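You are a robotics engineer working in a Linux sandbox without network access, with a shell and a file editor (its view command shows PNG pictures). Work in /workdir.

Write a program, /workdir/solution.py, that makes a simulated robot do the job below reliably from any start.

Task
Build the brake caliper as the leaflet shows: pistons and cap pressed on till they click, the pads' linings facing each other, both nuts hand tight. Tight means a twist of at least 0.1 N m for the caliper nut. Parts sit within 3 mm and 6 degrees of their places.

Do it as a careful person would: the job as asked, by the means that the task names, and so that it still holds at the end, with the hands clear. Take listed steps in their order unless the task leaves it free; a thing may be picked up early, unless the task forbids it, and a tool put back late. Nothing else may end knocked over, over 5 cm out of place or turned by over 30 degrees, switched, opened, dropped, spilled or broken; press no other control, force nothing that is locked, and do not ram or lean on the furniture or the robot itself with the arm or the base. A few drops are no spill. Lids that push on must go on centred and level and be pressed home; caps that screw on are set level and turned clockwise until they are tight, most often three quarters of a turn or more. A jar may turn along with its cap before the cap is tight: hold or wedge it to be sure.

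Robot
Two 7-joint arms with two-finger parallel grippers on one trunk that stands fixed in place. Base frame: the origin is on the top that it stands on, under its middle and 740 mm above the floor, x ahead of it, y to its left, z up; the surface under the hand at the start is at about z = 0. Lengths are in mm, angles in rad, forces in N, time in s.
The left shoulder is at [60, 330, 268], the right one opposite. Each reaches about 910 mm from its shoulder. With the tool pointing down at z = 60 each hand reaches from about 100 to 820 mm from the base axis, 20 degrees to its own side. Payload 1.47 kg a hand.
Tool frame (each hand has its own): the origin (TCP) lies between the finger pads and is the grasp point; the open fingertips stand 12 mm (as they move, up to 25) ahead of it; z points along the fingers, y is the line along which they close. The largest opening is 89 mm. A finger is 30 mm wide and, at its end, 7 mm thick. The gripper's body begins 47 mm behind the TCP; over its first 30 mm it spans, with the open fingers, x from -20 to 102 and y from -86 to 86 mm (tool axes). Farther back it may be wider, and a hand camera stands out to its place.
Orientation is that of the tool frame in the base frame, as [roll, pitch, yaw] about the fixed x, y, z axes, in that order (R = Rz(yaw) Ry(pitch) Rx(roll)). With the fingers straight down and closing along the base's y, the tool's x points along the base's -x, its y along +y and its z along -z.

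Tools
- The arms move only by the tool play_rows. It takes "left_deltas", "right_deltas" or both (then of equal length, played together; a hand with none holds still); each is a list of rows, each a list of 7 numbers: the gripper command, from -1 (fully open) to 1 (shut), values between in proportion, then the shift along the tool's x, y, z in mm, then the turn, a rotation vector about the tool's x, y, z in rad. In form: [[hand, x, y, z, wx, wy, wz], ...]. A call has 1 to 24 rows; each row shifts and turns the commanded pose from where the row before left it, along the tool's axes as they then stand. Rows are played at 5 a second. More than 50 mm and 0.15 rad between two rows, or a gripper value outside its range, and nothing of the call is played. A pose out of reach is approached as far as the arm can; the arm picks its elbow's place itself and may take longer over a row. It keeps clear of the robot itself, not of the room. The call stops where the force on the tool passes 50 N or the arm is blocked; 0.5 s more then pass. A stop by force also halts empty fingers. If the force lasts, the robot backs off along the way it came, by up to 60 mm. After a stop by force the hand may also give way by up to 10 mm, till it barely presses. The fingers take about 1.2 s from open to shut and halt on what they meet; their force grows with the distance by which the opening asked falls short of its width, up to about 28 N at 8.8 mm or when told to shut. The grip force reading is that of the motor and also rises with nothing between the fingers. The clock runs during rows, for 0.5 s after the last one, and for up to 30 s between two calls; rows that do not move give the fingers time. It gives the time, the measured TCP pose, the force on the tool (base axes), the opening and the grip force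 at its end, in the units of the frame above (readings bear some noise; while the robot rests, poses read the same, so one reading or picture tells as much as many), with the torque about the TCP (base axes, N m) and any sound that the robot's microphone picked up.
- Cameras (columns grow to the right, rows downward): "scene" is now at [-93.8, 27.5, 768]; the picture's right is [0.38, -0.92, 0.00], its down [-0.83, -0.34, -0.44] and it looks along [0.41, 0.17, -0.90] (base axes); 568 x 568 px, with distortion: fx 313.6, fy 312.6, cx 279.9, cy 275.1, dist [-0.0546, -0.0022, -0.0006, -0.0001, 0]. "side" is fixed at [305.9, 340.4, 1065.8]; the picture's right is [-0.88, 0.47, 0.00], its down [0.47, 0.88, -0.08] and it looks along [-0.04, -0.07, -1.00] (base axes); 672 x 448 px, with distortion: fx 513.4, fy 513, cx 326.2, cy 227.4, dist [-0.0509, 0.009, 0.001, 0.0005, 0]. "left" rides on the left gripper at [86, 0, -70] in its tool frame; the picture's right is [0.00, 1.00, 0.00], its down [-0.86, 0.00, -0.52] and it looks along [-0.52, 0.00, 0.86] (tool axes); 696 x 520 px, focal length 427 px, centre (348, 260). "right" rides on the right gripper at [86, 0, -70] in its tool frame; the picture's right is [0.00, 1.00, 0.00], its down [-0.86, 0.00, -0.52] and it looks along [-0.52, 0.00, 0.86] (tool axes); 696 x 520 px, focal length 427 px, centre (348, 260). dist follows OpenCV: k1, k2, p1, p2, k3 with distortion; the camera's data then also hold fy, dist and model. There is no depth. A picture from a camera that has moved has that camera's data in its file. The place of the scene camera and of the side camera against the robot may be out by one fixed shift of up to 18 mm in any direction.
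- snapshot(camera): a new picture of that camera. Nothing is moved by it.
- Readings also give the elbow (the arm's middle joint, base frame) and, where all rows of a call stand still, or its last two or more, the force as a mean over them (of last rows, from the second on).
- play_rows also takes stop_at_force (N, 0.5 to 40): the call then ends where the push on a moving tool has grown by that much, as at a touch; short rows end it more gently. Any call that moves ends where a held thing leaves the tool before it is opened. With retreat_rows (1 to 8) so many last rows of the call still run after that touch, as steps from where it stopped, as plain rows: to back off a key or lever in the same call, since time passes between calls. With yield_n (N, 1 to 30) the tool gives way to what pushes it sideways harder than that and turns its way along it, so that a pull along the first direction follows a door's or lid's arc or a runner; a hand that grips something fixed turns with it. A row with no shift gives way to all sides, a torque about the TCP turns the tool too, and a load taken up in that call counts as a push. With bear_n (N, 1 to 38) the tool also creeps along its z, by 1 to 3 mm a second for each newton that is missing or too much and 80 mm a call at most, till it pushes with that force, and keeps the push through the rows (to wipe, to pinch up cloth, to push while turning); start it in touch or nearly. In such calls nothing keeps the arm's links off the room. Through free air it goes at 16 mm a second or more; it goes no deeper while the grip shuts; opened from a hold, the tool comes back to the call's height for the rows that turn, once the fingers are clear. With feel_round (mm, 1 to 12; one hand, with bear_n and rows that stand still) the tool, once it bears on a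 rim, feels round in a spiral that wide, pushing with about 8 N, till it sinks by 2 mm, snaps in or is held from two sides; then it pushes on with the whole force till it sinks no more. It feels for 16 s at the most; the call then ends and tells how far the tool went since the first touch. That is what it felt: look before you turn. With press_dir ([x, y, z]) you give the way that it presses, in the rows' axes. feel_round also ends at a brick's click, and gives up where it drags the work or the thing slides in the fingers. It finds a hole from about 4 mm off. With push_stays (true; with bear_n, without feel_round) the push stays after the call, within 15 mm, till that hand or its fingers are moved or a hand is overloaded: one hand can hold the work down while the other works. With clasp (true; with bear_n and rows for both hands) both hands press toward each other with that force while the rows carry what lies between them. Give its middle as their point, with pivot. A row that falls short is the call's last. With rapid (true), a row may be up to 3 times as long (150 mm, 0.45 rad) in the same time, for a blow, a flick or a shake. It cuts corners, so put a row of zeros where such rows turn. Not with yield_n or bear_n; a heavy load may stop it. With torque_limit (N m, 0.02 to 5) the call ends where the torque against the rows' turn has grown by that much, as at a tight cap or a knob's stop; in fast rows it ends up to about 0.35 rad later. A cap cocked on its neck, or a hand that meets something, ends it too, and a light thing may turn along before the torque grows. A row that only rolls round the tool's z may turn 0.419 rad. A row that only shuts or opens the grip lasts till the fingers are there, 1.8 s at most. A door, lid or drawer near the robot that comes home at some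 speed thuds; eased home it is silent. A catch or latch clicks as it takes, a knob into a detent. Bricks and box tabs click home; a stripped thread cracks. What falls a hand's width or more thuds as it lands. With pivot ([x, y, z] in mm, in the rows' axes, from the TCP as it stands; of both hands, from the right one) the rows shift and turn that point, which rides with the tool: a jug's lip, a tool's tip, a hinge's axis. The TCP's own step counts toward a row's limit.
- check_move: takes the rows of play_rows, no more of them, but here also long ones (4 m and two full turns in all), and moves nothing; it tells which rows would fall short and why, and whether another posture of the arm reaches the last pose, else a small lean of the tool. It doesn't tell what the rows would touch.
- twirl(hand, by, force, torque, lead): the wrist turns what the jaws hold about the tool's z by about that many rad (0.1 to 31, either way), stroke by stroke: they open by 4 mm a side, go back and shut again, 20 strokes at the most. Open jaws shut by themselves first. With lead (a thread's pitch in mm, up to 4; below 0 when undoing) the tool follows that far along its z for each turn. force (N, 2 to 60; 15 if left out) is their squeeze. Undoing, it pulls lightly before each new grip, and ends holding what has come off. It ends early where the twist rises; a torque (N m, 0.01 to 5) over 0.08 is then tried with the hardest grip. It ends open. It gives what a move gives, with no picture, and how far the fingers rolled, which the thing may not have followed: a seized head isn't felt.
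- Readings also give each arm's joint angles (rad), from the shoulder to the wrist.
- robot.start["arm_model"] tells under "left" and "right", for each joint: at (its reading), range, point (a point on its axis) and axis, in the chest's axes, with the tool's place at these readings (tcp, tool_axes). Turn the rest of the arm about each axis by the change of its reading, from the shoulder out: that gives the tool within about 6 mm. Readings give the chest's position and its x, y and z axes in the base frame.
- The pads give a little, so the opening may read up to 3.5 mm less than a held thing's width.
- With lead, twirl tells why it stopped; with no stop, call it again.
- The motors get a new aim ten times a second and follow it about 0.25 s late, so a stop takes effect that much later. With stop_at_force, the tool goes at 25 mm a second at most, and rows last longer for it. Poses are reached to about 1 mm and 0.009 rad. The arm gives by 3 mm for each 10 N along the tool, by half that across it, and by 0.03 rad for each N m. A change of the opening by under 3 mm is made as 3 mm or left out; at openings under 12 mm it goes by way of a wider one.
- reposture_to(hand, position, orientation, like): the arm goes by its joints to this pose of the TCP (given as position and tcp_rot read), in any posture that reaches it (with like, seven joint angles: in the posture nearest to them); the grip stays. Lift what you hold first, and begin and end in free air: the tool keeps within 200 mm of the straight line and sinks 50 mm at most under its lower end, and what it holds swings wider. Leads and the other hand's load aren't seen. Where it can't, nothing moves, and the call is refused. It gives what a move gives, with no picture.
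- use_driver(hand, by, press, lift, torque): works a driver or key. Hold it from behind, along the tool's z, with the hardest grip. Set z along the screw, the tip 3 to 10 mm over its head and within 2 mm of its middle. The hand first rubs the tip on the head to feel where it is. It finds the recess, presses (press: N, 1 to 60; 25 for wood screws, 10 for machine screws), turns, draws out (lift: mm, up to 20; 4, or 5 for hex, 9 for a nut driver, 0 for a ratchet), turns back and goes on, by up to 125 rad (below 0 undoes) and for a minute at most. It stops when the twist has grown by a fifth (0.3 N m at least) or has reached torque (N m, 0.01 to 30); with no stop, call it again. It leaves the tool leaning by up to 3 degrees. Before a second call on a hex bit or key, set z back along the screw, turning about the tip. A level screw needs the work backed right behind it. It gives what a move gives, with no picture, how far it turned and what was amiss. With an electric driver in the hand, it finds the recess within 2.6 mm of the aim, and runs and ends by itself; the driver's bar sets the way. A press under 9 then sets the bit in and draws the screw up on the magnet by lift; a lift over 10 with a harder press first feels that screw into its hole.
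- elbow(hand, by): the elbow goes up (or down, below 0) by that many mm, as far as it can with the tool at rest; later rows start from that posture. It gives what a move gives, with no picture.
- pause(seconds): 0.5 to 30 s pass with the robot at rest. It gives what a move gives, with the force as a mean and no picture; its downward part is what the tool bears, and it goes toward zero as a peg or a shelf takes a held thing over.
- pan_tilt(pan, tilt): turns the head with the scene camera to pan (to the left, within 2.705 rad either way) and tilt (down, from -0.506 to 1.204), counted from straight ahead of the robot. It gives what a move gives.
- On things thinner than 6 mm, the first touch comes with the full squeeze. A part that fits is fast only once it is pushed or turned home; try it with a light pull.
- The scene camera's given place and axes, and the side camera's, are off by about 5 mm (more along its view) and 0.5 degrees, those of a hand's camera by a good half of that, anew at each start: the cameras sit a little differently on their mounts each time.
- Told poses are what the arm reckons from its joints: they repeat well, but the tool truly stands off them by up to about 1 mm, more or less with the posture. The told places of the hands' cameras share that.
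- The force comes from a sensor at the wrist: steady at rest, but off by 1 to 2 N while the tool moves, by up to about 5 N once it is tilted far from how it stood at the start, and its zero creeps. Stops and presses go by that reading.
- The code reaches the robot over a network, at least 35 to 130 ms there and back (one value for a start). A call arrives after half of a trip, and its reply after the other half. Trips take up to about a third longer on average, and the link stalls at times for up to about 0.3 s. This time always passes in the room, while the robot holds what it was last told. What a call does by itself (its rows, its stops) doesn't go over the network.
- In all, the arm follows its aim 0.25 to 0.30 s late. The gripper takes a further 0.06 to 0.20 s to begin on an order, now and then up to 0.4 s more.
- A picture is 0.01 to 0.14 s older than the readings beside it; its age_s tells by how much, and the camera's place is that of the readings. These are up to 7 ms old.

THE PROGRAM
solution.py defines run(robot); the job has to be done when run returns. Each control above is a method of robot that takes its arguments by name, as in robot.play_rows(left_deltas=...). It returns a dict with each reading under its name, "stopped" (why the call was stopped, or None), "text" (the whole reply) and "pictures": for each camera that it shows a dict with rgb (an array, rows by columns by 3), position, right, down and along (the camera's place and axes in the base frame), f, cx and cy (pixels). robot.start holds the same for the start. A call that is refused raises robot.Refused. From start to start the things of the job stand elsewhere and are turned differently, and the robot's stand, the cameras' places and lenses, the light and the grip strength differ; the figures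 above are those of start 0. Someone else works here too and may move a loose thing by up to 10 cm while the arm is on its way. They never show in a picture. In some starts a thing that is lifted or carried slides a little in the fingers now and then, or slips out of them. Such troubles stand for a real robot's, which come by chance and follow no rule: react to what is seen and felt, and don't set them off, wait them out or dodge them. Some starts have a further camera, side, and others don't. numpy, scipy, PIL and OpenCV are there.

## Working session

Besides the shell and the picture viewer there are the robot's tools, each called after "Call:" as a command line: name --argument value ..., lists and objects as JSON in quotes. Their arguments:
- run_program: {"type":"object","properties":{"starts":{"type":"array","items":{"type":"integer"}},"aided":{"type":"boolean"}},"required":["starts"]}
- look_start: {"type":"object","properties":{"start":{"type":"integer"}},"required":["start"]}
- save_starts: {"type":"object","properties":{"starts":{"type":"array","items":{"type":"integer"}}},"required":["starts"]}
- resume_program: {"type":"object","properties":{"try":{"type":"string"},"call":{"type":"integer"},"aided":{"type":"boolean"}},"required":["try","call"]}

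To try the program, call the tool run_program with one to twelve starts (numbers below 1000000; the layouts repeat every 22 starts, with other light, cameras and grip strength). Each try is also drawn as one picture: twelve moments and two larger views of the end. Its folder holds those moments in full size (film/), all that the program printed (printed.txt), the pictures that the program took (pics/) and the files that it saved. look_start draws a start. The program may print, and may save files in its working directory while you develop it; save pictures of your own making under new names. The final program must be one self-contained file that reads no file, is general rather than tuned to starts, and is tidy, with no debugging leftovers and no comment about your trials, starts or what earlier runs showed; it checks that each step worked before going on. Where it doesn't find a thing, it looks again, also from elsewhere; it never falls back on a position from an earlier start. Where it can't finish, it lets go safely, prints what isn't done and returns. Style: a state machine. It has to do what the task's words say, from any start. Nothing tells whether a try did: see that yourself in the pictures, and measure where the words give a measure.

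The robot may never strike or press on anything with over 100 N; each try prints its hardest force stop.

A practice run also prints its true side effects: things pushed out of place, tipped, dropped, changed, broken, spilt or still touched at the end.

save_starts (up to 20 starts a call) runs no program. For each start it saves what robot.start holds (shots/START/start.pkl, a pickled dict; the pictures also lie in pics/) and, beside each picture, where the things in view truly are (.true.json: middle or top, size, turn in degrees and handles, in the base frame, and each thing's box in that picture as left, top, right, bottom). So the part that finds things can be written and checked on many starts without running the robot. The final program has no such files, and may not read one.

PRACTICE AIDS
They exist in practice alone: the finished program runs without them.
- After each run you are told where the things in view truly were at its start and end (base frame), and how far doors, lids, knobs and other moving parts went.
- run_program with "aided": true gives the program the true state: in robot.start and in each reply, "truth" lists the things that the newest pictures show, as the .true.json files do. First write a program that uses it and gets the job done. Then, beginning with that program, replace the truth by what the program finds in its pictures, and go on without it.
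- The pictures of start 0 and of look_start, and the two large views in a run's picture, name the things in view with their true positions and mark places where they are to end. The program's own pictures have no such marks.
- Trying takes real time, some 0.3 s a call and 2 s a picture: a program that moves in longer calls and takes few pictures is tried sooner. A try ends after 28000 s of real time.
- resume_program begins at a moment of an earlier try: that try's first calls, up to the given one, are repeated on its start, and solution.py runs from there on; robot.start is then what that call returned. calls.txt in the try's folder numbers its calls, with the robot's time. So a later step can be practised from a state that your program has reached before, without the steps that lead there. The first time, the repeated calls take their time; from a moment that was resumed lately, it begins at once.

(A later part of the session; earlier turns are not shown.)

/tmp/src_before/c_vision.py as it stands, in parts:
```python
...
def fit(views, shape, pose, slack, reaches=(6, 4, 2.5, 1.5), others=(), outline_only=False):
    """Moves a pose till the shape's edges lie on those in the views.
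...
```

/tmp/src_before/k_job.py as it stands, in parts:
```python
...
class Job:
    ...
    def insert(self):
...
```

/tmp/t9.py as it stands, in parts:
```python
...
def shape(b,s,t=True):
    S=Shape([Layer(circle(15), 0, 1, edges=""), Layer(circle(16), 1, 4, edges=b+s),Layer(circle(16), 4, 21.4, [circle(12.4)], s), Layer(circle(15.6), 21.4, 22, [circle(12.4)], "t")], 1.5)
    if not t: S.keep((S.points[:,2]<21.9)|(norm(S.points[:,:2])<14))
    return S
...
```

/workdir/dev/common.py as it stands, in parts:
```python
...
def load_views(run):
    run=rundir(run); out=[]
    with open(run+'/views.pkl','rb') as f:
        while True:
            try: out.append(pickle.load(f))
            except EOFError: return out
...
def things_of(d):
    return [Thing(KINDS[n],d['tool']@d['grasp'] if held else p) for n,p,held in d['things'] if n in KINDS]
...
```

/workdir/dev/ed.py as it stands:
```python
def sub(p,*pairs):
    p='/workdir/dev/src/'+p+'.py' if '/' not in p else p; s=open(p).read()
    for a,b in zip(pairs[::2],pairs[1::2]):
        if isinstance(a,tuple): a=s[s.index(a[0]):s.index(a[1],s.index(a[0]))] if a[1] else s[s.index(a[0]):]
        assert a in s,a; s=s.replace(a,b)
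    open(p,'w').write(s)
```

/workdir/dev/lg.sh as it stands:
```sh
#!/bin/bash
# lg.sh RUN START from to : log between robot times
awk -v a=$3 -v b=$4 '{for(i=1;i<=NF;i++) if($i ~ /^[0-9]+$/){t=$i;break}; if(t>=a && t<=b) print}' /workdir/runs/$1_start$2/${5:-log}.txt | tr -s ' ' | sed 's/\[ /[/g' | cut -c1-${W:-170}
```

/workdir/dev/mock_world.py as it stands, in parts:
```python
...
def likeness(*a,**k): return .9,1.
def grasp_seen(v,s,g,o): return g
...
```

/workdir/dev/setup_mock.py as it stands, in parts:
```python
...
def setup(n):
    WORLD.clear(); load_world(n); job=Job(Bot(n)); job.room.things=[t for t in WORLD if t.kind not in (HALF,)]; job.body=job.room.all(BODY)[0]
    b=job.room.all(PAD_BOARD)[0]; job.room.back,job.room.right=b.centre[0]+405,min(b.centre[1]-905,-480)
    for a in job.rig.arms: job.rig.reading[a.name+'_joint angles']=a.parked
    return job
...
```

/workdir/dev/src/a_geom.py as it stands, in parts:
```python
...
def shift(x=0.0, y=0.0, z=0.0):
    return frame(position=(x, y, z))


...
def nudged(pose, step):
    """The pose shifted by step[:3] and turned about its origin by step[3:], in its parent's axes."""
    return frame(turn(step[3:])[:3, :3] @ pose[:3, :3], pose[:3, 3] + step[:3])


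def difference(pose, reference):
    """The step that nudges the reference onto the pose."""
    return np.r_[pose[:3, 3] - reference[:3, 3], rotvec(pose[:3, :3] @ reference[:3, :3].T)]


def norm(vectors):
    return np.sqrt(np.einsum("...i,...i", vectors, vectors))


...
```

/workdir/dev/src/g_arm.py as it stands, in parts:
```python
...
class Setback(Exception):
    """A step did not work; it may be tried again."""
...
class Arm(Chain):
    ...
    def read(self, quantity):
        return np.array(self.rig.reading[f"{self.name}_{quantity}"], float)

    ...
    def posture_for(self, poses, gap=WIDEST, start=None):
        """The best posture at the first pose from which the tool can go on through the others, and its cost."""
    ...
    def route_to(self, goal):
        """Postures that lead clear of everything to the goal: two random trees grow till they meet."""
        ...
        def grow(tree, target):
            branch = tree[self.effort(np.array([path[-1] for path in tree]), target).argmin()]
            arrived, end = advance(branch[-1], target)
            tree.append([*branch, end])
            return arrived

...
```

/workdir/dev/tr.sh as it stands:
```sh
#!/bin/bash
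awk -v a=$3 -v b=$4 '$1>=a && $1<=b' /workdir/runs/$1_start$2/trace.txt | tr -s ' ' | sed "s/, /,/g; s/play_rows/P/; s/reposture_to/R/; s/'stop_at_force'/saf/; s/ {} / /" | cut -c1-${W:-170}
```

```bash
cd /workdir/dev; python3 - <<'E'
from ed import sub
sub('f_camera',('def grasp_seen',None),'''def grasp_seen(view, shape, grasp, others):
    """The pose of a held part in the tool frame; it may have slid or swivelled between the jaws.

    Only a wide part also shows by its size how far it is from the camera.
    """
    def merit(pose):
        return likeness(view, shape, pose, others)[0] - norm(difference(pose, grasp) * [0.05, 0, 0.008, 0, 0.4, 0])

    def fitted(pose, slack=0.15):
        return fit([view], shape, pose, [slack, 0.15, 1.5, 0.01, 0.04, 0.02], others=others)

    starts = [nudged(grasp, np.array([x, 0, z, 0, pitch, 0]))
              for x, z, pitch in itertools.product((0, -3, 3), np.arange(-9, 14, 1.5), (0, -0.12, 0.12))]
    best = max(map(fitted, [grasp, *sorted(starts, key=merit)[-8:]]), key=merit)
    return fitted(best, 1.5) if np.ptp(shape.corners[:, 1]) > 30 else best
''')
E
python3 /tmp/t8.py | grep -A9 -E "^(piston|pad)" | grep -vE "^--" | head -24;  W=170 dev=1 ./lg.sh 030 304 374 520 | head -20;  W=140 ./tr.sh 030 304 690 765
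```

```text
piston second look change [0.19 0.16 0.39] [ 2.32  2.04 11.53] vs old -0.5 0.85
     029_start264 [-0.01  0.29 -0.62] [-1.36  0.97 -1.76] [-0.12  0.36  1.86] -1.0 needed 0.5 4
     029_start284 [-0.04  0.63  0.96] [-1.13  1.83  0.61] [-0.35  0.19 -0.49] -2.0 needed 2.4 2
     030_start304 [-3.    5.02 -0.59] [-1.48  3.45  0.27] [ 0.03 -0.04  0.08] 1.9 needed -4.7 83
     030_start304 [0.01 1.03 7.65] [1.21 0.47 8.4 ] [ 0.68 -0.5  -0.09] 2.1 needed -3.4 27
     030_start304 [-0.01  0.11  0.15] [-0.24  0.27 -0.01] [ -2.32  -2.04 -11.53] -2.5 needed None None
     030_start316 [-2.99  3.99 -1.  ] [-1.13  2.19 -1.52] [-0.27  0.28 -0.22] 2.2 needed None None
     030_start316 [ 0.01 -0.82  3.21] [ 1.24 -1.97  1.91] [ 0.11 -0.04 -0.21] 1.7 needed None None
pin second look change [0.01 0.28 0.62] [0.08 3.31 6.92] vs old 0.02 0.19
     029_start264 [0.04 0.22 1.6 ] [0.04 0.33 1.83] [ 0.   -3.31 -6.37] -0.1 needed 1.0 5
pad with its lining up second look change [0.05 0.05 0.06] [0.12 0.15 0.15] vs old -0.14 0.21
     023_start237 [-0.08  4.07  0.69] [-1.22  5.43 -0.23] [ 0.1  -0.11  0.03] -0.9 needed -0.2 0
pad with its lining down second look change [0.05 0.08 0.05] [0.19 0.28 0.18] vs old 0.02 0.18
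outer half second look change [0.02 0.03 0.03] [0.07 0.07 0.1 ] vs old -0.0 0.08
nut second look change [0.01 0.11 0.4 ] [0.06 1.26 3.27] vs old -0.0 0.04
     023_start237 [-0.01 -0.77 -3.11] [-0.01 -0.81 -3.29] [-0.01  0.73  3.23] -0.0 needed -0.2 0
     023_start246 [-0.01  0.19 -0.77] [-0.02  0.17 -0.87] [-0.02 -0.5  -1.8 ] -0.1 needed -1.8 17
     023_start246 [-0.01  0.61  2.12] [-0.01  0.61  2.14] [ 0.01 -0.17 -1.59] 0.0 needed 0.3 0
     029_start266 [-0.02  0.18 -0.95] [-0.01 -0.06 -2.18] [-0.   -0.97 -1.87] -0.3 needed 0.4 0
     029_start278 [-0.    0.21  0.88] [-0.    0.22  0.91] [-0.01 -1.26 -3.27] -0.0 needed -0.5 0
cap second look change [0.02 0.46 1.35] [0.04 1.18 6.66] vs old 0.05 0.15
     023_start237 [0.   0.43 1.14] [0.   0.38 0.99] [-0.03 -0.7  -1.37] -0.0 needed -0.4 1
v20 v21 374 body [0.88 0.19 -0.33 0.17 -0.26 -0.06] z -1.11 0.77 
374 pinned piston [-1.29 -0.55 10.43] tilt 0.85 0.34
374 !! check Setback('the piston is not in its seat')
374 == recover piston cpu0
v22 v23 v24 v25 425 == survey piston cpu120 eaflet[489, 126, 132]0.65 cloth[508, -273, 55]0.00 r body[222, 13, 60]0.90 board[223, 235, 11]0.68 board[219, -209, 9]0.67 ing
v26 v27 467 body [-0.4 1.32 -0.97 0.19 0.14 0.13] z -1.03 0.74 0.63
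v28 v29 491 pinned piston [-0.04 0.03 0.01] tilt 1.08 0.88
491 == inspect piston cpu4 [174.99 247.09 19.95] tilt 0.0 score 0.88
v30 509 == pick piston cpu3 right [-0. 0. 34.85] lean 0.15 gap 31.7 27.8 q6 0.91 
515 grasp [-0.01 -0.03 0.11 -0.02 0.15 0.04] 0.82 
v31 515 body [-0.23 -1.54 0.71 -0.2 -0.06 -0.07] z -0.32 0.7 
518 grasp [-0.03 0.07 -3.34 0.6 -9.45 0.31] 0.77 SLID
v32 518 body [0.14 0.1 0.14 0. -0.05 -0.04] z -0.18 0.69 
690.6 P right [198.3,13.5,96.2] F [-0.2,0.5,-1.0] M [-0.08,-0.04,-0.02] gap 30.8 27.3 
691.4 P right [199.3,13.6,95.7] F [-0.1,0.4,-0.9] M [-0.07,-0.03,-0.01] gap 30.8 27.7 
693.1 P right {saf: 4} [199.8,14.1,94.4] F [-0.3,0.2,0.7] M [-0.02,-0.08,-0.01] gap 30.8 27.7 stopped in row 5 (right hand): TOUCH 
693.9 P right [199.7,13.9,96.1] F [-0.2,0.3,-0.6] M [-0.05,-0.03,-0.01] gap 30.8 28.0 
694.7 P right [200.7,14.4,96.6] F [-0.3,0.5,-0.9] M [-0.08,-0.05,-0.02] gap 30.8 27.9 
696.4 P right {saf: 4} [200.6,14.6,94.0] F [-0.4,0.3,0.6] M [-0.07,-0.07,-0.01] gap 30.8 27.9 stopped in row 5 (right hand): TOUCH 
697.4 P right [200.6,14.0,107.6] F [-0.4,0.6,-0.9] M [-0.1,-0.07,-0.03] gap 30.8 27.8 
699.4 P right [200.6,14.0,158.5] F [-0.3,0.6,-1.0] M [-0.09,-0.06,-0.02] gap 30.8 27.7 
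701.2 R right [189.4,124.6,158.4] F [-0.2,0.2,-0.7] M [-0.03,-0.04,-0.01] gap 30.8 28.2 
702.9 R right [163.6,225.8,127.5] F [0.1,0.6,-0.8] M [-0.08,0.01,-0.01] gap 30.8 27.6 
703.9 R right [174.8,247.5,93.7] F [-0.1,0.6,-0.9] M [-0.09,-0.01,-0.01] gap 30.8 27.8 
704.9 pause right {'seconds': 0.5} [175.3,247.3,93.9] F [-0.1,0.6,-1.0] M [-0.08,-0.02,-0.01] gap 30.8 28.4 
706.6 P right [174.9,249.6,78.2] F [-0.2,0.4,-0.7] M [-0.07,-0.03,0.0] gap 30.8 28.0 
707.4 P right [175.1,249.5,79.1] F [0.2,0.5,-1.0] M [-0.07,0.01,0.0] gap 30.8 27.9 
708.6 R right [173.6,240.3,71.2] F [0.0,0.5,-0.8] M [-0.07,0.0,-0.01] gap 30.8 27.5 
709.8 R right [175.9,248.0,93.9] F [0.1,0.5,-0.9] M [-0.08,0.0,0.0] gap 30.8 27.8 
710.8 pause right {'seconds': 0.5} [175.5,248.0,93.7] F [0.0,0.4,-0.7] M [-0.06,-0.01,0.0] gap 30.8 27.6 
712.4 P right [174.5,249.3,76.3] F [-0.3,0.6,-0.7] M [-0.08,-0.05,0.0] gap 30.8 28.2 
713.2 P right [174.6,249.3,76.6] F [-0.2,0.3,-0.9] M [-0.04,-0.04,-0.01] gap 30.8 28.0 
719.5 R right [285.3,305.8,119.2] F [-0.2,0.3,-0.9] M [-0.04,-0.04,-0.01] gap 30.8 27.9 
721.6 R right [259.6,282.7,137.9] F [-0.2,0.2,-1.2] M [-0.04,-0.03,0.01] gap 30.8 28.7 
724.0 R right [276.6,292.0,130.9] F [-0.3,0.3,-0.8] M [-0.05,-0.05,-0.02] gap 30.8 27.9 
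726.3 R right [308.7,316.5,166.6] F [0.2,0.3,-0.7] M [-0.05,0.01,-0.01] gap 30.8 28.3 
727.8 R right [243.0,280.1,106.1] F [0.2,0.3,-0.8] M [-0.04,0.02,-0.01] gap 30.8 27.8 
729.2 R right [175.4,247.3,93.4] F [0.0,0.5,-0.7] M [-0.07,-0.01,-0.01] gap 30.8 27.4 
730.3 pause right {'seconds': 0.5} [175.5,247.5,93.4] F [0.0,0.7,-1.1] M [-0.1,0.0,0.0] gap 30.8 27.8 
732.0 P right [174.9,249.1,78.2] F [0.1,0.4,-0.9] M [-0.04,0.01,0.0] gap 30.8 27.5 
732.8 P right [174.9,249.1,77.9] F [0.0,0.2,-0.4] M [-0.02,0.01,-0.01] gap 30.8 27.9 
733.9 R right [160.1,243.6,75.1] F [-0.4,0.6,-0.9] M [-0.09,-0.06,0.0] gap 30.8 28.3 
734.9 R right [175.3,247.9,94.1] F [-0.4,0.5,-0.7] M [-0.07,-0.07,0.0] gap 30.8 27.3 
735.9 pause right {'seconds': 0.5} [175.3,248.0,93.9] F [0.1,0.4,-0.7] M [-0.06,0.01,-0.01] gap 30.8 27.8 
737.7 P right [175.5,249.2,79.1] F [-0.1,0.2,-0.7] M [-0.03,-0.02,0.0] gap 30.8 27.6 
738.5 P right [175.3,249.2,79.3] F [-0.3,0.4,-0.5] M [-0.05,-0.04,0.0] gap 30.8 27.4 
739.5 P right [175.3,249.2,79.3] F [-0.3,0.7,-0.7] M [-0.11,-0.05,-0.01] gap 30.8 27.8 
740.6 R right [170.0,218.3,93.5] F [-0.3,0.7,-0.8] M [-0.1,-0.05,0.0] gap 30.8 27.7 
741.8 R right [175.0,247.2,93.8] F [-0.3,0.0,-0.9] M [-0.02,-0.05,-0.01] gap 30.8 28.0 
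742.9 pause right {'seconds': 0.5} [175.2,247.3,93.8] F [-0.1,0.3,-0.8] M [-0.03,-0.02,-0.01] gap 30.8 28.2 
744.4 P right [175.6,248.2,85.2] F [-0.3,0.1,-0.5] M [-0.01,-0.06,0.01] gap 30.8 27.9 
745.2 P right [175.6,248.0,87.4] F [-0.2,0.4,-0.8] M [-0.06,-0.04,0.01] gap 30.8 27.1 
747.9 R right [257.6,220.2,211.9] F [0.1,0.4,-0.9] M [-0.07,0.01,0.0] gap 30.8 28.2 
749.3 R right [298.8,171.6,316.1] F [-0.1,0.7,-0.9] M [-0.1,-0.03,0.01] gap 30.8 28.0 
750.7 R right [305.3,126.6,386.0] F [-0.2,0.8,-1.0] M [-0.09,-0.04,-0.02] gap 30.8 28.0 
752.1 R right [295.2,104.0,416.7] F [0.0,0.5,-0.8] M [-0.08,0.0,-0.01] gap 30.8 27.7 
753.5 R right [294.1,103.4,406.2] F [-0.2,0.6,-0.9] M [-0.08,-0.04,-0.02] gap 30.8 27.5 
754.9 R right [319.6,110.0,359.1] F [-0.2,0.5,-1.0] M [-0.07,-0.04,0.0] gap 30.8 28.0 
756.9 R right [240.1,205.5,269.1] F [-0.1,0.5,-0.7] M [-0.08,-0.03,-0.02] gap 30.8 27.5 
758.8 R right [174.9,247.9,94.1] F [-0.3,0.6,-0.4] M [-0.08,-0.06,-0.01] gap 30.8 27.8 
759.9 pause right {'seconds': 0.5} [175.2,247.7,93.9] F [0.0,0.4,-0.9] M [-0.06,-0.01,-0.01] gap 30.8 27.9 
761.4 P right [175.0,248.7,85.3] F [-0.4,0.2,-0.9] M [-0.02,-0.07,0.0] gap 30.8 27.7 
```

```bash
cd /workdir/dev; grep -n -B6 -A3 "no clear way" ../runs/030_start303/log.txt | tr -s ' ' | cut -c1-420 | head -50
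```

```text
94-v55 v56 589 body [ 0.97 -0.83 0.09 -0.11 0.1 0.44] z -0.36 0.71 
95-589 pinned uter half [-0.25 0.42 -0.1 ] tilt 0.14 0.66
96-589 == check uter half cpu2
97-589 TRUE body [201.0, -48.0] 101.0 ([0.2, 1.0, 102.0], 0)
98-v57 v58 606 pinned nut [-0.14 -0.42 0.44] tilt 4.16 0.74
99-606 == inspect nut cpu3 [ 260.99 -353.19 15.05] tilt 0.0 score 0.74
100:622 !! pick Setback('no clear way for the left arm')
101-645 == recover nut cpu0
102-v59 v60 v61 v62 676 == survey nut cpu72 eaflet[539, 111, 133]0.75 cloth[536, -313, 55]0.00 r body[200, -48, 60]0.92 piston[203, -29, 49]0.90 piston[210, -65, 49]0.85 pin[175, -26, 60]0.85 pin[185, -77, 61]0.85 ing up[198, -49, 64]0.82 g down[198, -49, 74]0.93 r half[200, -48, 102]0.70 board[273, 187, 11]0.94 board[274, -266, 9]0.87 cap[234, -225, 15]0.94 nut[210, -161, 7]0.72 nut[261, -353, 15]0.69
103-v63 v64 715 body [-0.18 1.15 -0.73 0.12 -0.11 0.17] z -0.73 0.79 0.78
104-v65 v66 740 pinned nut [ 0.34 -0.38 -0.34] tilt 3.55 0.76
105-740 == inspect nut cpu4 [ 260.93 -353.31 14.65] tilt 0.0 score 0.76
106-v67 793 == pick nut cpu13 left [-0. -0. 27.44] lean 0.15 gap 13.2 27.9 q6 1.56 
107:793 !! insert Setback('no clear way for the left arm')
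108-820 grasp [-0. 0.02 0.93 0.01 1.05 0.16] 0.75 
109-v68 827 release [-0.32 -0.03 0.07 -0.15 -0.07 -0.23] F [-0.8 -0.4 1. ]
110-830 == recover nut cpu0
111-v69 v70 v71 v72 901 == survey nut cpu77 eaflet[539, 109, 133]0.75 cloth[536, -315, 55]0.00 r body[200, -49, 60]0.92 piston[203, -29, 49]0.90 piston[210, -66, 49]0.85 pin[175, -27, 60]0.85 pin[185, -78, 61]0.85 ing up[198, -49, 64]0.82 g down[198, -49, 74]0.93 r half[200, -49, 102]0.70 board[274, 186, 11]0.88 board[275, -265, 9]0.88 cap[235, -225, 15]0.93 nut[261, -353, 15]0.90 nut[210, -160, 7]0.69
112-v73 v74 945 body [-0.08 1.22 -0.76 0.06 -0.05 -0.11] z -0.74 0.79 0.77
113-v75 v76 973 pinned nut [ 0.2 -0.11 0.39] tilt 1.43 0.8
114-973 == inspect nut cpu4 [ 260.69 -352.82 15.49] tilt 0.0 score 0.8
115:994 !! pick Setback('no clear way for the left arm')
116-1014 == recover nut cpu0
117-v77 v78 v79 v80 1058 == survey nut cpu61 eaflet[541, 109, 133]0.75 cloth[537, -314, 55]0.00 r body[200, -48, 60]0.92 piston[203, -29, 49]0.90 piston[210, -65, 49]0.85 pin[175, -27, 61]0.85 pin[185, -78, 61]0.85 ing up[198, -49, 64]0.82 g down[198, -49, 74]0.93 r half[200, -48, 102]0.70 board[274, 186, 11]0.90 board[275, -266, 9]0.86 cap[235, -225, 15]0.93 nut[261, -353, 15]0.75 nut[210, -160, 8]0.73
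118-v81 v82 1099 body [-0.2 1.42 -1.14 0.18 -0.15 0.15] z -1.13 0.83 0.82
```

```bash
cd /workdir/dev; ./lg.sh 030 303 1100 1500 | grep "==" | head; cat setup_mock.py; cat mock.py | head -80; grep -h "== pick" -B1 ../runs/0{29,30}_*/log.txt | tr -s ' ' | python3 -c "
import sys,re
L=sys.stdin.read().split('\n')
for a,b in zip(L,L[1:]):
    if '== inspect' in a and '== pick' in b:
        c=[float(x) for x in re.findall(r'-?\d+\.\d*',a[a.index('['):a.index(']')])]; arm='left' if ' left ' in b else 'right'
        if c[1]*(1 if arm=='right' else -1)>230: print(arm,[round(x) for x in c[:2]],end='; ')
"
```

```text
1113 == inspect nut cpu5 [260.08 -351.76 12.28] tilt 0.0 score 0.7
v85 1135 == pick nut cpu6 left [0. 0. 28.88] lean 0.09 gap 12.8 28.0 q6 1.54 
1165 == insert nut cpu11 q6 1.13
1331 == screw nut cpu2 True
1343 == check nut cpu1
1353 == inspect nut cpu4 [209.13 -160.15 8.48] tilt 101.17 score 0.78
v93 1394 == pick nut cpu20 left [-14.9 0. 14.63] lean 44.98 gap 17.2 27.8 q6 2.02 ('LAYOVER', array([303.54, -64.71, 8.72]), np.float64(101.0))
1412 == set_down nut cpu1
1437 == inspect nut cpu3 [301.05 -60.3 7.49] tilt 103.43 score 0.64
v97 1484 == pick nut cpu30 right [-17.42 -0. 17.66] lean 10.08 gap 14.8 27.7 q6 0.6 ('LAYOVER', array([282.24, -3.89, 6.36]), np.float64(48.0))
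import sys; sys.path.insert(0,'/workdir/dev')
import common
exec(open('/workdir/dev/mock_world.py').read(),common.__dict__)
from common import *
def setup(n):
    WORLD.clear(); load_world(n); job=Job(Bot(n)); job.room.things=[t for t in WORLD if t.kind not in (HALF,)]; job.body=job.room.all(BODY)[0]
    b=job.room.all(PAD_BOARD)[0]; job.room.back,job.room.right=b.centre[0]+405,min(b.centre[1]-905,-480)
    for a in job.rig.arms: job.rig.reading[a.name+'_joint angles']=a.parked
    return job
def why(arm,pose,gap):
    q=arm.postures_for(pose)
    if len(q)==0: return 'no ik'
    p=arm.parts(q,arm.other.parked,gap,-100); i=p.min(1).argmax(); return f"{p[i].min():.0f}@{p[i].argmin()}"+'f'*int(q[i,5]<0)
"""Kinematic mock with perfect perception: checks logic and planning. usage: mock.py layouts..."""
import sys,os,json,glob,pickle,time,traceback
os.environ['OMP_NUM_THREADS']=os.environ['OPENBLAS_NUM_THREADS']='1'
from multiprocessing import Pool
def one(n,fault=None):
    d=f'/tmp/mock{n}'; os.makedirs(d,exist_ok=True); os.chdir(d)
    G={'__name__':'__main__'}; exec(''.join(open(f).read() for f in sorted(glob.glob('/workdir/dev/src/*.py'))),G)
    exec(compile(open('/workdir/dev/mock_world.py').read(),'mock_world','exec'),G)
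    exec(open('/workdir/dev/dbg.py').read().replace('Arm.look = _arm_look',''),G)
    out=[]; G['print']=lambda *a,**k: print(*a,**k) if 'file' in k else out.append(' '.join(map(str,a)))
    t=time.time()
    try: G['simulate'](n)
    except Exception: out.append(traceback.format_exc()[-700:])
    L=[l.split() for l in open('log.txt')]; s=''
    for l in L:
        if 'pick' in l and '==' in l: s+=' '+('L' if 'left' in l else 'R')+str(round(float(l[l.index('lean')+1])))+'f'*(float(l[l.index('q6')+1])<0)+'~'*any('LAYOVER' in w for w in l)
        if 'insert' in l and '==' in l: s+='F'*(float(l[-1])<0)
    return f"{n} {time.time()-t:.0f}s calls {len(open('trace.txt').readlines())}{s} | "+' | '.join(f'{k} x{len(list(g))}' for k,g in __import__('itertools').groupby(out))
if __name__=='__main__':
    with Pool(2,maxtasksperchild=1) as p:
        for r in p.imap_unordered(one,[int(a) for a in sys.argv[1:]]): print(r,flush=True)
right [175, 247]; right [175, 247]; right [271, 290]; left [145, -263]; right [271, 379]; right [182, 312]; right [178, 249]; right [276, 285]; left [153, -304]; right [225, 360]; right [259, 278]; right [226, 240]; left [243, -274]; left [177, -251]; right [271, 380]; left [211, -370]; right [229, 256]; left [259, -285]; left [204, -269]; right [275, 347]; right [175, 310]; right [271, 290]; left [259, -280]; left [212, -369]; left [212, -369]; right [272, 290]; left [259, -280]; left [212, -369]; right [225, 260]; left [261, -353]; left [260, -352]; right [175, 247]; right [225, 370]; right [226, 249]; left [219, -263]; right [271, 381]; right [175, 310]; right [178, 309]; right [175, 247]; right [187, 305]; right [271, 290]; left [214, -250]; 
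```

```bash
cd /workdir/dev; cat mock_world.py | cut -c1-220; cat > /tmp/t10.py <<'E'
import sys,time; sys.path.insert(0,'/workdir/dev')
from setup_mock import *
job=setup(17); V=load_views((30,303)); d=V[66]
job.room.things=[t for t in job.room.things if t.kind.name=='cloth']+things_of(d)
L,Rr=job.rig.arms
tool=V[67]['tool']
q,c=L.posture_for([tool,shift(z=-50)@tool],30); print(q,c,L.parts(q,Rr.parked,30))
print('right',Rr.posture_for([tool,shift(z=-50)@tool],30))
job.rig.reading['left_finger_gap']=29
for i in range(6):
    t=time.time()
    try: r=L.route_to(q); print(len(r),round(time.time()-t,1),[L.tool(p)[:3,3].round().astype(int).tolist() for p in r][-6:])
    except Setback as e: print(e,time.time()-t)
E
python3 /tmp/t10.py
```

```text
import json,glob,pickle,os
WORLD=[]; JOB=[]
def load_world(n):
    T={}
    for f in glob.glob(f'/workdir/shots/{n}/pics/*.true.json'):
        for t in json.load(open(f))['things']: T[(t['name'],tuple(t['centre']))]=t
    for f in glob.glob(f'/workdir/runs/*_start{n+110}/truth.pkl'):
        for t in pickle.load(open(f,'rb'))[0]:
            if not any(k[0]==t['name'] and norm(np.subtract(k[1],t['centre']))<8 for k in T): T[(t['name'],tuple(t['centre']))]=t
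    K={'caliper body':BODY,'brake pad board':PAD_BOARD,'caliper parts board':PARTS_BOARD,'outer caliper half':HALF,'brake piston':PISTON,'bleed nipple cap':CAP,'caliper nut':NUT,'brake caliper leaflet':LEAFLET}
    for t in T.values():
        k=K.get(t['name']); yaw,tilt=np.radians([t.get('yaw',0),t.get('tilt',0)])
        if t['name']=='brake pad': k=UPPER_PAD if tilt>1 else LOWER_PAD; yaw+=tilt; tilt=0
        if 'shirt' in t['name']: WORLD.append(Thing(Kind('cloth',Shape([Layer(circle(105),0,30),Layer(circle(80),0,110)],20),None,0,[]),shift(t['centre'][0]+25,t['centre'][1])))
        if not k: continue
        R=turn(Z*yaw)@turn(Y*tilt) if k is not LEAFLET else turn(Z*yaw)@turn(Y*PI/2)@turn(Z*PI/2)
        P=shift(*t['centre'])@R@shift(*-k.shape.centre); P=shift(*t['centre'][:2],max(0,t['foot_top_z'][0]))@resting(k.shape,P) if k is not HALF else P
        WORLD.append(Thing(k,P,.9))
    if not any(t.kind is PAD_BOARD for t in WORLD): WORLD.append(Thing(PAD_BOARD,[t for t in WORLD if t.kind is LOWER_PAD][0].pose@shift(55,-45,-18),.9))
    b=[t for t in WORLD if t.kind is PARTS_BOARD][0]
    for t in WORLD:
        if t.kind is NUT and .6<t.pose[2,2]<.9:
            l=apply(inverse(b.pose),t.centre)[:2]; i=np.argmax(abs(l)-[95,90]); c=t.centre
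            t.pose=shift(*c)@turn(Z*heading(b.pose[:3,i]*np.sign(l[i])))@turn(Y*np.arccos(t.pose[2,2]))@turn(Z*n)@shift(z=-6)
    b=[t for t in WORLD if t.kind is PAD_BOARD][0]
    WORLD.extend(Thing(PIN,b.pose@shift(*s,9),.9) for s in SOCKETS)
def recognised(view,kind,ways,room,things,area=TABLE,places=3):
    return [Thing(kind,t.pose.copy(),.9) for t in WORLD if t.kind.name==kind.name and t is not BOT.held and (t.centre[:2]>area[0]).all() and (t.centre[:2]<area[1]).all() and not any(o.kind is kind and norm(o.centre-t.cen
def leaflet_near(v,p): return p
def cloth_in(v): return [t for t in WORLD if t.kind.name=='cloth']
def fit(views,shape,pose,*a,**k): return pose
def search(view,shape,poses,*a,**k): return [(1,p) for p in poses]
def likeness(*a,**k): return .9,1.
def grasp_seen(v,s,g,o): return g
def camera_mount(p): return NOMINAL_MOUNT
def rated(views,kind,pose,others=()):
    t=Thing(kind,pose); t.score=.9 if any(w.kind is kind and norm(w.centre-t.centre)<3 and (kind is not BODY or w.pose[:3,0]@pose[:3,0]>0) for w in WORLD) else .1; return t
def pinned_down(views,kind,poses,others=()): return max([rated(views,kind,p) for _,p in poses[::-1]],key=lambda t:t.score)
class Bot:
    class Refused(Exception): pass
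    def __init__(s,n):
        s.start=pickle.load(open(f'/workdir/shots/{n}/start.pkl','rb')); s.r={k:v for k,v in s.start.items() if k not in('pictures','arm_model')}; s.held=None
        for p in s.start['pictures'].values(): p['rgb']=p['rgb'][:16,:16].copy()
        s.ch={h:Chain(s.start['arm_model'][h],s.start['chest position']) for h in('left','right')}; s.calls=0; s.fault=os.environ.get('FAULT','')
    def T(s,h): return s.ch[h].tool(np.array(s.r[h+'_joint angles']))
    def set(s,h,q):
        s.r[h+'_joint angles']=list(np.round(q,5).tolist()); T=s.T(h); s.r[h+'_position']=T[:3,3].round(2).tolist(); s.r[h+'_tcp_rot']=Rotation.from_matrix(T[:3,:3]).as_euler('xyz').tolist()
        if s.held and s.hand==h: s.held.pose=T@s.grasp
    def reply(s,stopped=None,**k): s.r['time_s']+=1; s.calls+=1; assert s.calls<4000; return dict(s.r,stopped=stopped,**k)
    def snapshot(s,camera): return s.start
    def pan_tilt(s,**k): return s.reply()
    pause=pan_tilt
    def reposture_to(s,hand,position,orientation,like):
        s.set(hand,like)
        if s.fault:
            r=fault(s,hand)
            if r: return s.reply(r)
        return s.reply()
    def twirl(s,hand,**k):
        T=s.T(hand); nut=min((t for t in WORLD if t.kind is NUT),key=lambda t:norm(t.centre-T[:3,3])); dz=min(2.4,nut.pose[2,3]-106)
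        nut.pose=shift(z=-dz)@nut.pose; s.set(hand,s.ch[hand].follow(s.r[hand+'_joint angles'],shift(z=-dz)@T)[0][0]); s.r[hand+'_finger_gap']=21
        return s.reply(TWIRL_STOP if dz<2.4 else None,**{'fingers rolled':dz*5})
    def play_rows(s,left_deltas=None,right_deltas=None,stop_at_force=None,bear_n=None,**k):
        h,rows=('left',left_deltas) if left_deltas else ('right',right_deltas); assert 1<=len(rows)<=24; job=JOB[0]
        for row in rows:
            assert norm(np.array(row[1:4]))<=50 and norm(np.array(row[4:]))<=.15 and abs(row[0])<=1
            T=s.T(h); gap=(1-row[0])/2*WIDEST; tip=apply(T,20*Z)
            near=min((t for t in WORLD if t.kind in GRIPS),key=lambda t:norm(apply(t.pose,GRIPS[t.kind].point)-tip)); g=GRIPS[near.kind]; close=norm(apply(near.pose,g.point)-tip)<19
            if not s.held and close and gap<g.width<s.r[h+'_finger_gap']: s.held,s.hand,s.grasp=near,h,inverse(T)@near.pose
            if s.held and s.hand==h:
                if gap>GRIPS[s.held.kind].width:
                    p=s.held; s.held=None
                    if p.kind is PISTON and p.pose[2,3]>38: p.pose=shift(z=39.5-p.pose[2,3])@p.pose
                    low=apply(p.pose,p.shape.corners)[:,2].min(); floor=9*(low>5)
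                    if low<10: p.pose=shift(z=floor-low-.3*(p.pose[2,2]<.5))@p.pose
                    if .6<p.pose[2,2]<.999 and p.kind is NUT: p.pose=shift(*p.centre[:2],floor)
                else: gap=GRIPS[s.held.kind].width
            s.r[h+'_finger_gap']=gap; s.r[h+'_grip_force']=20*bool(s.held)
            if bear_n:
                if bear_n>25 and near.pose[2,3]>job.step.seat[2,3]+.1: near.pose=shift(z=job.step.seat[2,3]-near.pose[2,3])@near.pose; return s.reply(heard='snap')
                continue
            N=T@shift(*row[1:4])@turn(row[4:]); q,miss=s.ch[h].follow(s.r[h+'_joint angles'],N)
            if miss[0]>2 or s.ch[h].headroom(q).min()<0: print('FELL SHORT',s.r['time_s'])
            s.set(h,q[0])
            if stop_at_force and job.step:
                st=job.step
                if s.held and s.held.kind is not PISTON and -3<s.held.pose[2,3]-st.seat[2,3]-st.let_go<0 and norm((s.held.centre-job.body.centre)[:2])<70: return s.reply('the force on the tool changed by as much as was a
                if gap<1 and close and N[2,3]-finger_length(0)<apply(near.pose,near.shape.corners)[:,2].max(): return s.reply('the force on the tool changed by as much as was asked')
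        return s.reply()
TWIRL_STOP='the twist at the wrist rose to the torque asked for'
SEEN=set()
def fault(s,hand):
    if s.held and s.hand==hand and (s.held.kind not in SEEN or s.fault=='always'): SEEN.add(s.held.kind); return 'blocked'

def simulate(n):
    global BOT
    load_world(n); BOT=Bot(n); JOB.append(Job(BOT)); JOB[0].run()
[-1.52 -1.38  1.84  0.66  1.24  1.57 -0.77] 3.2779885201831944 [[ 38.05  76.09 243.62 137.14 378.15   8.63  23.88 326.17 184.1   19.1  119.38]]
right (array([ 1.46, -0.71, -1.2 ,  2.75,  2.27, -0.91, -0.38]), np.float64(5.246016427344599))
18 15.4 [[271, -203, 210], [253, -217, 210], [187, -272, 233], [198, -392, 288], [200, -423, 276], [261, -353, 86]]
16 18.8 [[292, -14, 377], [187, -66, 370], [189, -188, 284], [195, -285, 163], [242, -327, 140], [261, -353, 86]]
15 8.9 [[407, 134, 371], [253, -22, 348], [232, -230, 327], [216, -339, 281], [228, -324, 167], [261, -353, 86]]
15 12.2 [[388, 13, 336], [288, -76, 327], [167, -133, 318], [164, -303, 313], [235, -407, 250], [261, -353, 86]]
12 18.2 [[240, -107, 407], [152, -219, 302], [174, -245, 283], [178, -301, 278], [213, -374, 223], [261, -353, 86]]
12 11.8 [[335, 10, 347], [260, -124, 308], [230, -243, 286], [188, -350, 292], [208, -359, 246], [261, -353, 86]]
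```

```bash
cd /workdir/dev; python3 - <<'E'
from ed import sub
sub('g_arm','''        for attempt in range(2000):
            one, other = trees[::1 if attempt % 2 else -1]
            spread = min(0.04 * attempt, 1.2) * chance.uniform(0.2, 1)
            target = ends[0] + (ends[1] - ends[0]) * chance.random() + chance.normal(0, spread, 7)
            grow(one, np.clip(target, self.low, self.high))
''','''        for attempt in range(6000):
            one, other = trees[::1 if attempt % 2 else -1]
            spread = min(0.04 * attempt, 1.2) * chance.uniform(0.2, 1)
            around = ends[0] + (ends[1] - ends[0]) * chance.random() if attempt % 3 else one[chance.integers(len(one))][-1]
            grow(one, np.clip(around + chance.normal(0, spread, 7), self.low, self.high))
''','''        raise Setback(f"no clear way''','''        self.refused.append(goal)
        raise Setback(f"no clear way''')
E
python3 /tmp/t10.py | tail -6; cat > /tmp/t11.py <<'E'
exec(open('/tmp/t10.py').read().split('for i in')[0])
for s in np.linspace(0,1,11): p=L.parked+(q-L.parked)*s; print(L.tool(p)[:3,3].round(),L.parts(p,Rr.parked,30).round())
E
python3 /tmp/t11.py
```

```text
12 18.5 [[277, 155, 633], [210, -33, 577], [227, -165, 438], [211, -267, 286], [199, -281, 183], [261, -353, 86]]
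13 11.8 [[480, 244, 347], [412, 74, 339], [279, -51, 333], [223, -289, 270], [245, -332, 192], [261, -353, 86]]
19 42.7 [[296, -363, 186], [198, -448, 120], [203, -461, 83], [213, -478, 82], [231, -420, 66], [261, -353, 86]]
11 30.4 [[379, 1, 323], [267, -169, 256], [255, -232, 225], [260, -237, 163], [274, -301, 137], [261, -353, 86]]
16 6.2 [[303, -26, 276], [202, -82, 242], [211, -193, 276], [187, -287, 284], [232, -385, 288], [261, -353, 86]]
15 53.4 [[360, -10, 398], [287, -133, 398], [182, -238, 365], [160, -368, 327], [224, -397, 246], [261, -353, 86]]
[-1.52 -1.38  1.84  0.66  1.24  1.57 -0.77] 3.2779885201831944 [[ 38.05  76.09 243.62 137.14 378.15   8.63  23.88 326.17 184.1   19.1  119.38]]
right (array([ 1.46, -0.71, -1.2 ,  2.75,  2.27, -0.91, -0.38]), np.float64(5.246016427344599))
[-201.  688.  246.] [[  38.   76.  244.  125. 2210.  479.  180.  598.  198.  199.  161.]]
[-87. 774. 364.] [[  38.   76.  244.  126. 2313.  459.  176.  606.  198.  316.  175.]]
[ 70. 797. 478.] [[  38.   76.  244.  128. 2295.  437.  172.  595.  198.  259.  188.]]
[247. 747. 569.] [[  38.   76.  244.  129. 2675.  410.  163.  577.  131.   93.  202.]]
[417. 626. 621.] [[  38.   76.  244.  131. 2974.  378.  153.  556.  -11.  -69.  216.]]
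[550. 448. 623.] [[  38.   76.  244.  132. 2974.  346.  148.  534. -101.  -67.  229.]]
[625. 238. 572.] [[  38.   76.  244.  134. 2809.  292.  125.  521.  -98.  -14.  222.]]
[629.  27. 475.] [[  38.   76.  244.  136. 3145.  202.   99.  520.  -18.   -1.  196.]]
[ 560. -155.  348.] [[  38.   76.  244.  138. 2283.   56.   73.  499.   87.   67.  170.]]
[ 430. -286.  211.] [[  38.   76.  244.  139. 1358.  -89.   48.  402.  198.   60.  145.]]
[ 261. -353.   86.] [[ 38.  76. 244. 137. 378.   9.  24. 326. 184.  19. 119.]]
```

```bash
cd /workdir/dev; python3 - <<'E'
from ed import sub
sub('g_arm','''            around = ends[0] + (ends[1] - ends[0]) * chance.random() if attempt % 3 else one[chance.integers(len(one))][-1]
            grow(one, np.clip(around + chance.normal(0, spread, 7), self.low, self.high))
''','''            target = ends[0] + (ends[1] - ends[0]) * chance.random() + chance.normal(0, spread, 7)
            grow(one, np.clip(target, self.low, self.high))
''')
E
sed 's/^tool=V/Rr.parked[0]=-0.4; print(job.room.right, Rr.parts(Rr.parked,L.parked,89).round())\ntool=V/' /tmp/t10.py > /tmp/t12.py; python3 /tmp/t12.py; python3 -c "
from PIL import Image
a=Image.open('/workdir/runs/030_start303/film.png'); print(a.size); import glob; f=sorted(glob.glob('/workdir/runs/030_start303/film/*')); print(len(f)); b=Image.open(f[7]); print(b.size); b.save('/workdir/v/a.png')"
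```

```text
-720.0 [[  38.   76.  222.  125. 1520.  455.  155.  504.   46.  171.  182.]]
[-1.65 -1.18  2.56  0.71  0.55  1.36 -0.65] 2.9904257326538066 [[ 38.05  76.09 243.62 138.39 378.15  21.87  48.02 326.17 184.1   19.1   89.05]]
right (array([-1.57, -0.51,  1.15,  2.71, -2.45, -0.78, -2.37]), np.float64(5.331567773429766))
14 1.5 [[604, 246, 473], [590, 80, 465], [563, -87, 374], [492, -217, 249], [384, -302, 138], [261, -353, 86]]
12 1.8 [[499, 336, 379], [482, 196, 368], [494, 29, 363], [454, -137, 294], [371, -268, 187], [261, -353, 86]]
13 3.5 [[516, 296, 379], [541, 108, 386], [507, -81, 319], [417, -232, 202], [288, -326, 74], [261, -353, 86]]
11 2.1 [[482, 200, 421], [504, 72, 415], [487, -74, 370], [426, -210, 282], [326, -311, 160], [261, -353, 86]]
14 0.7 [[390, 202, 340], [336, 120, 373], [175, 26, 443], [274, -176, 282], [287, -271, 189], [261, -353, 86]]
9 1.3 [[432, 374, 378], [500, 180, 362], [464, -46, 314], [446, -179, 227], [380, -299, 118], [261, -353, 86]]
(1280, 1000)
12
(640, 400)
```

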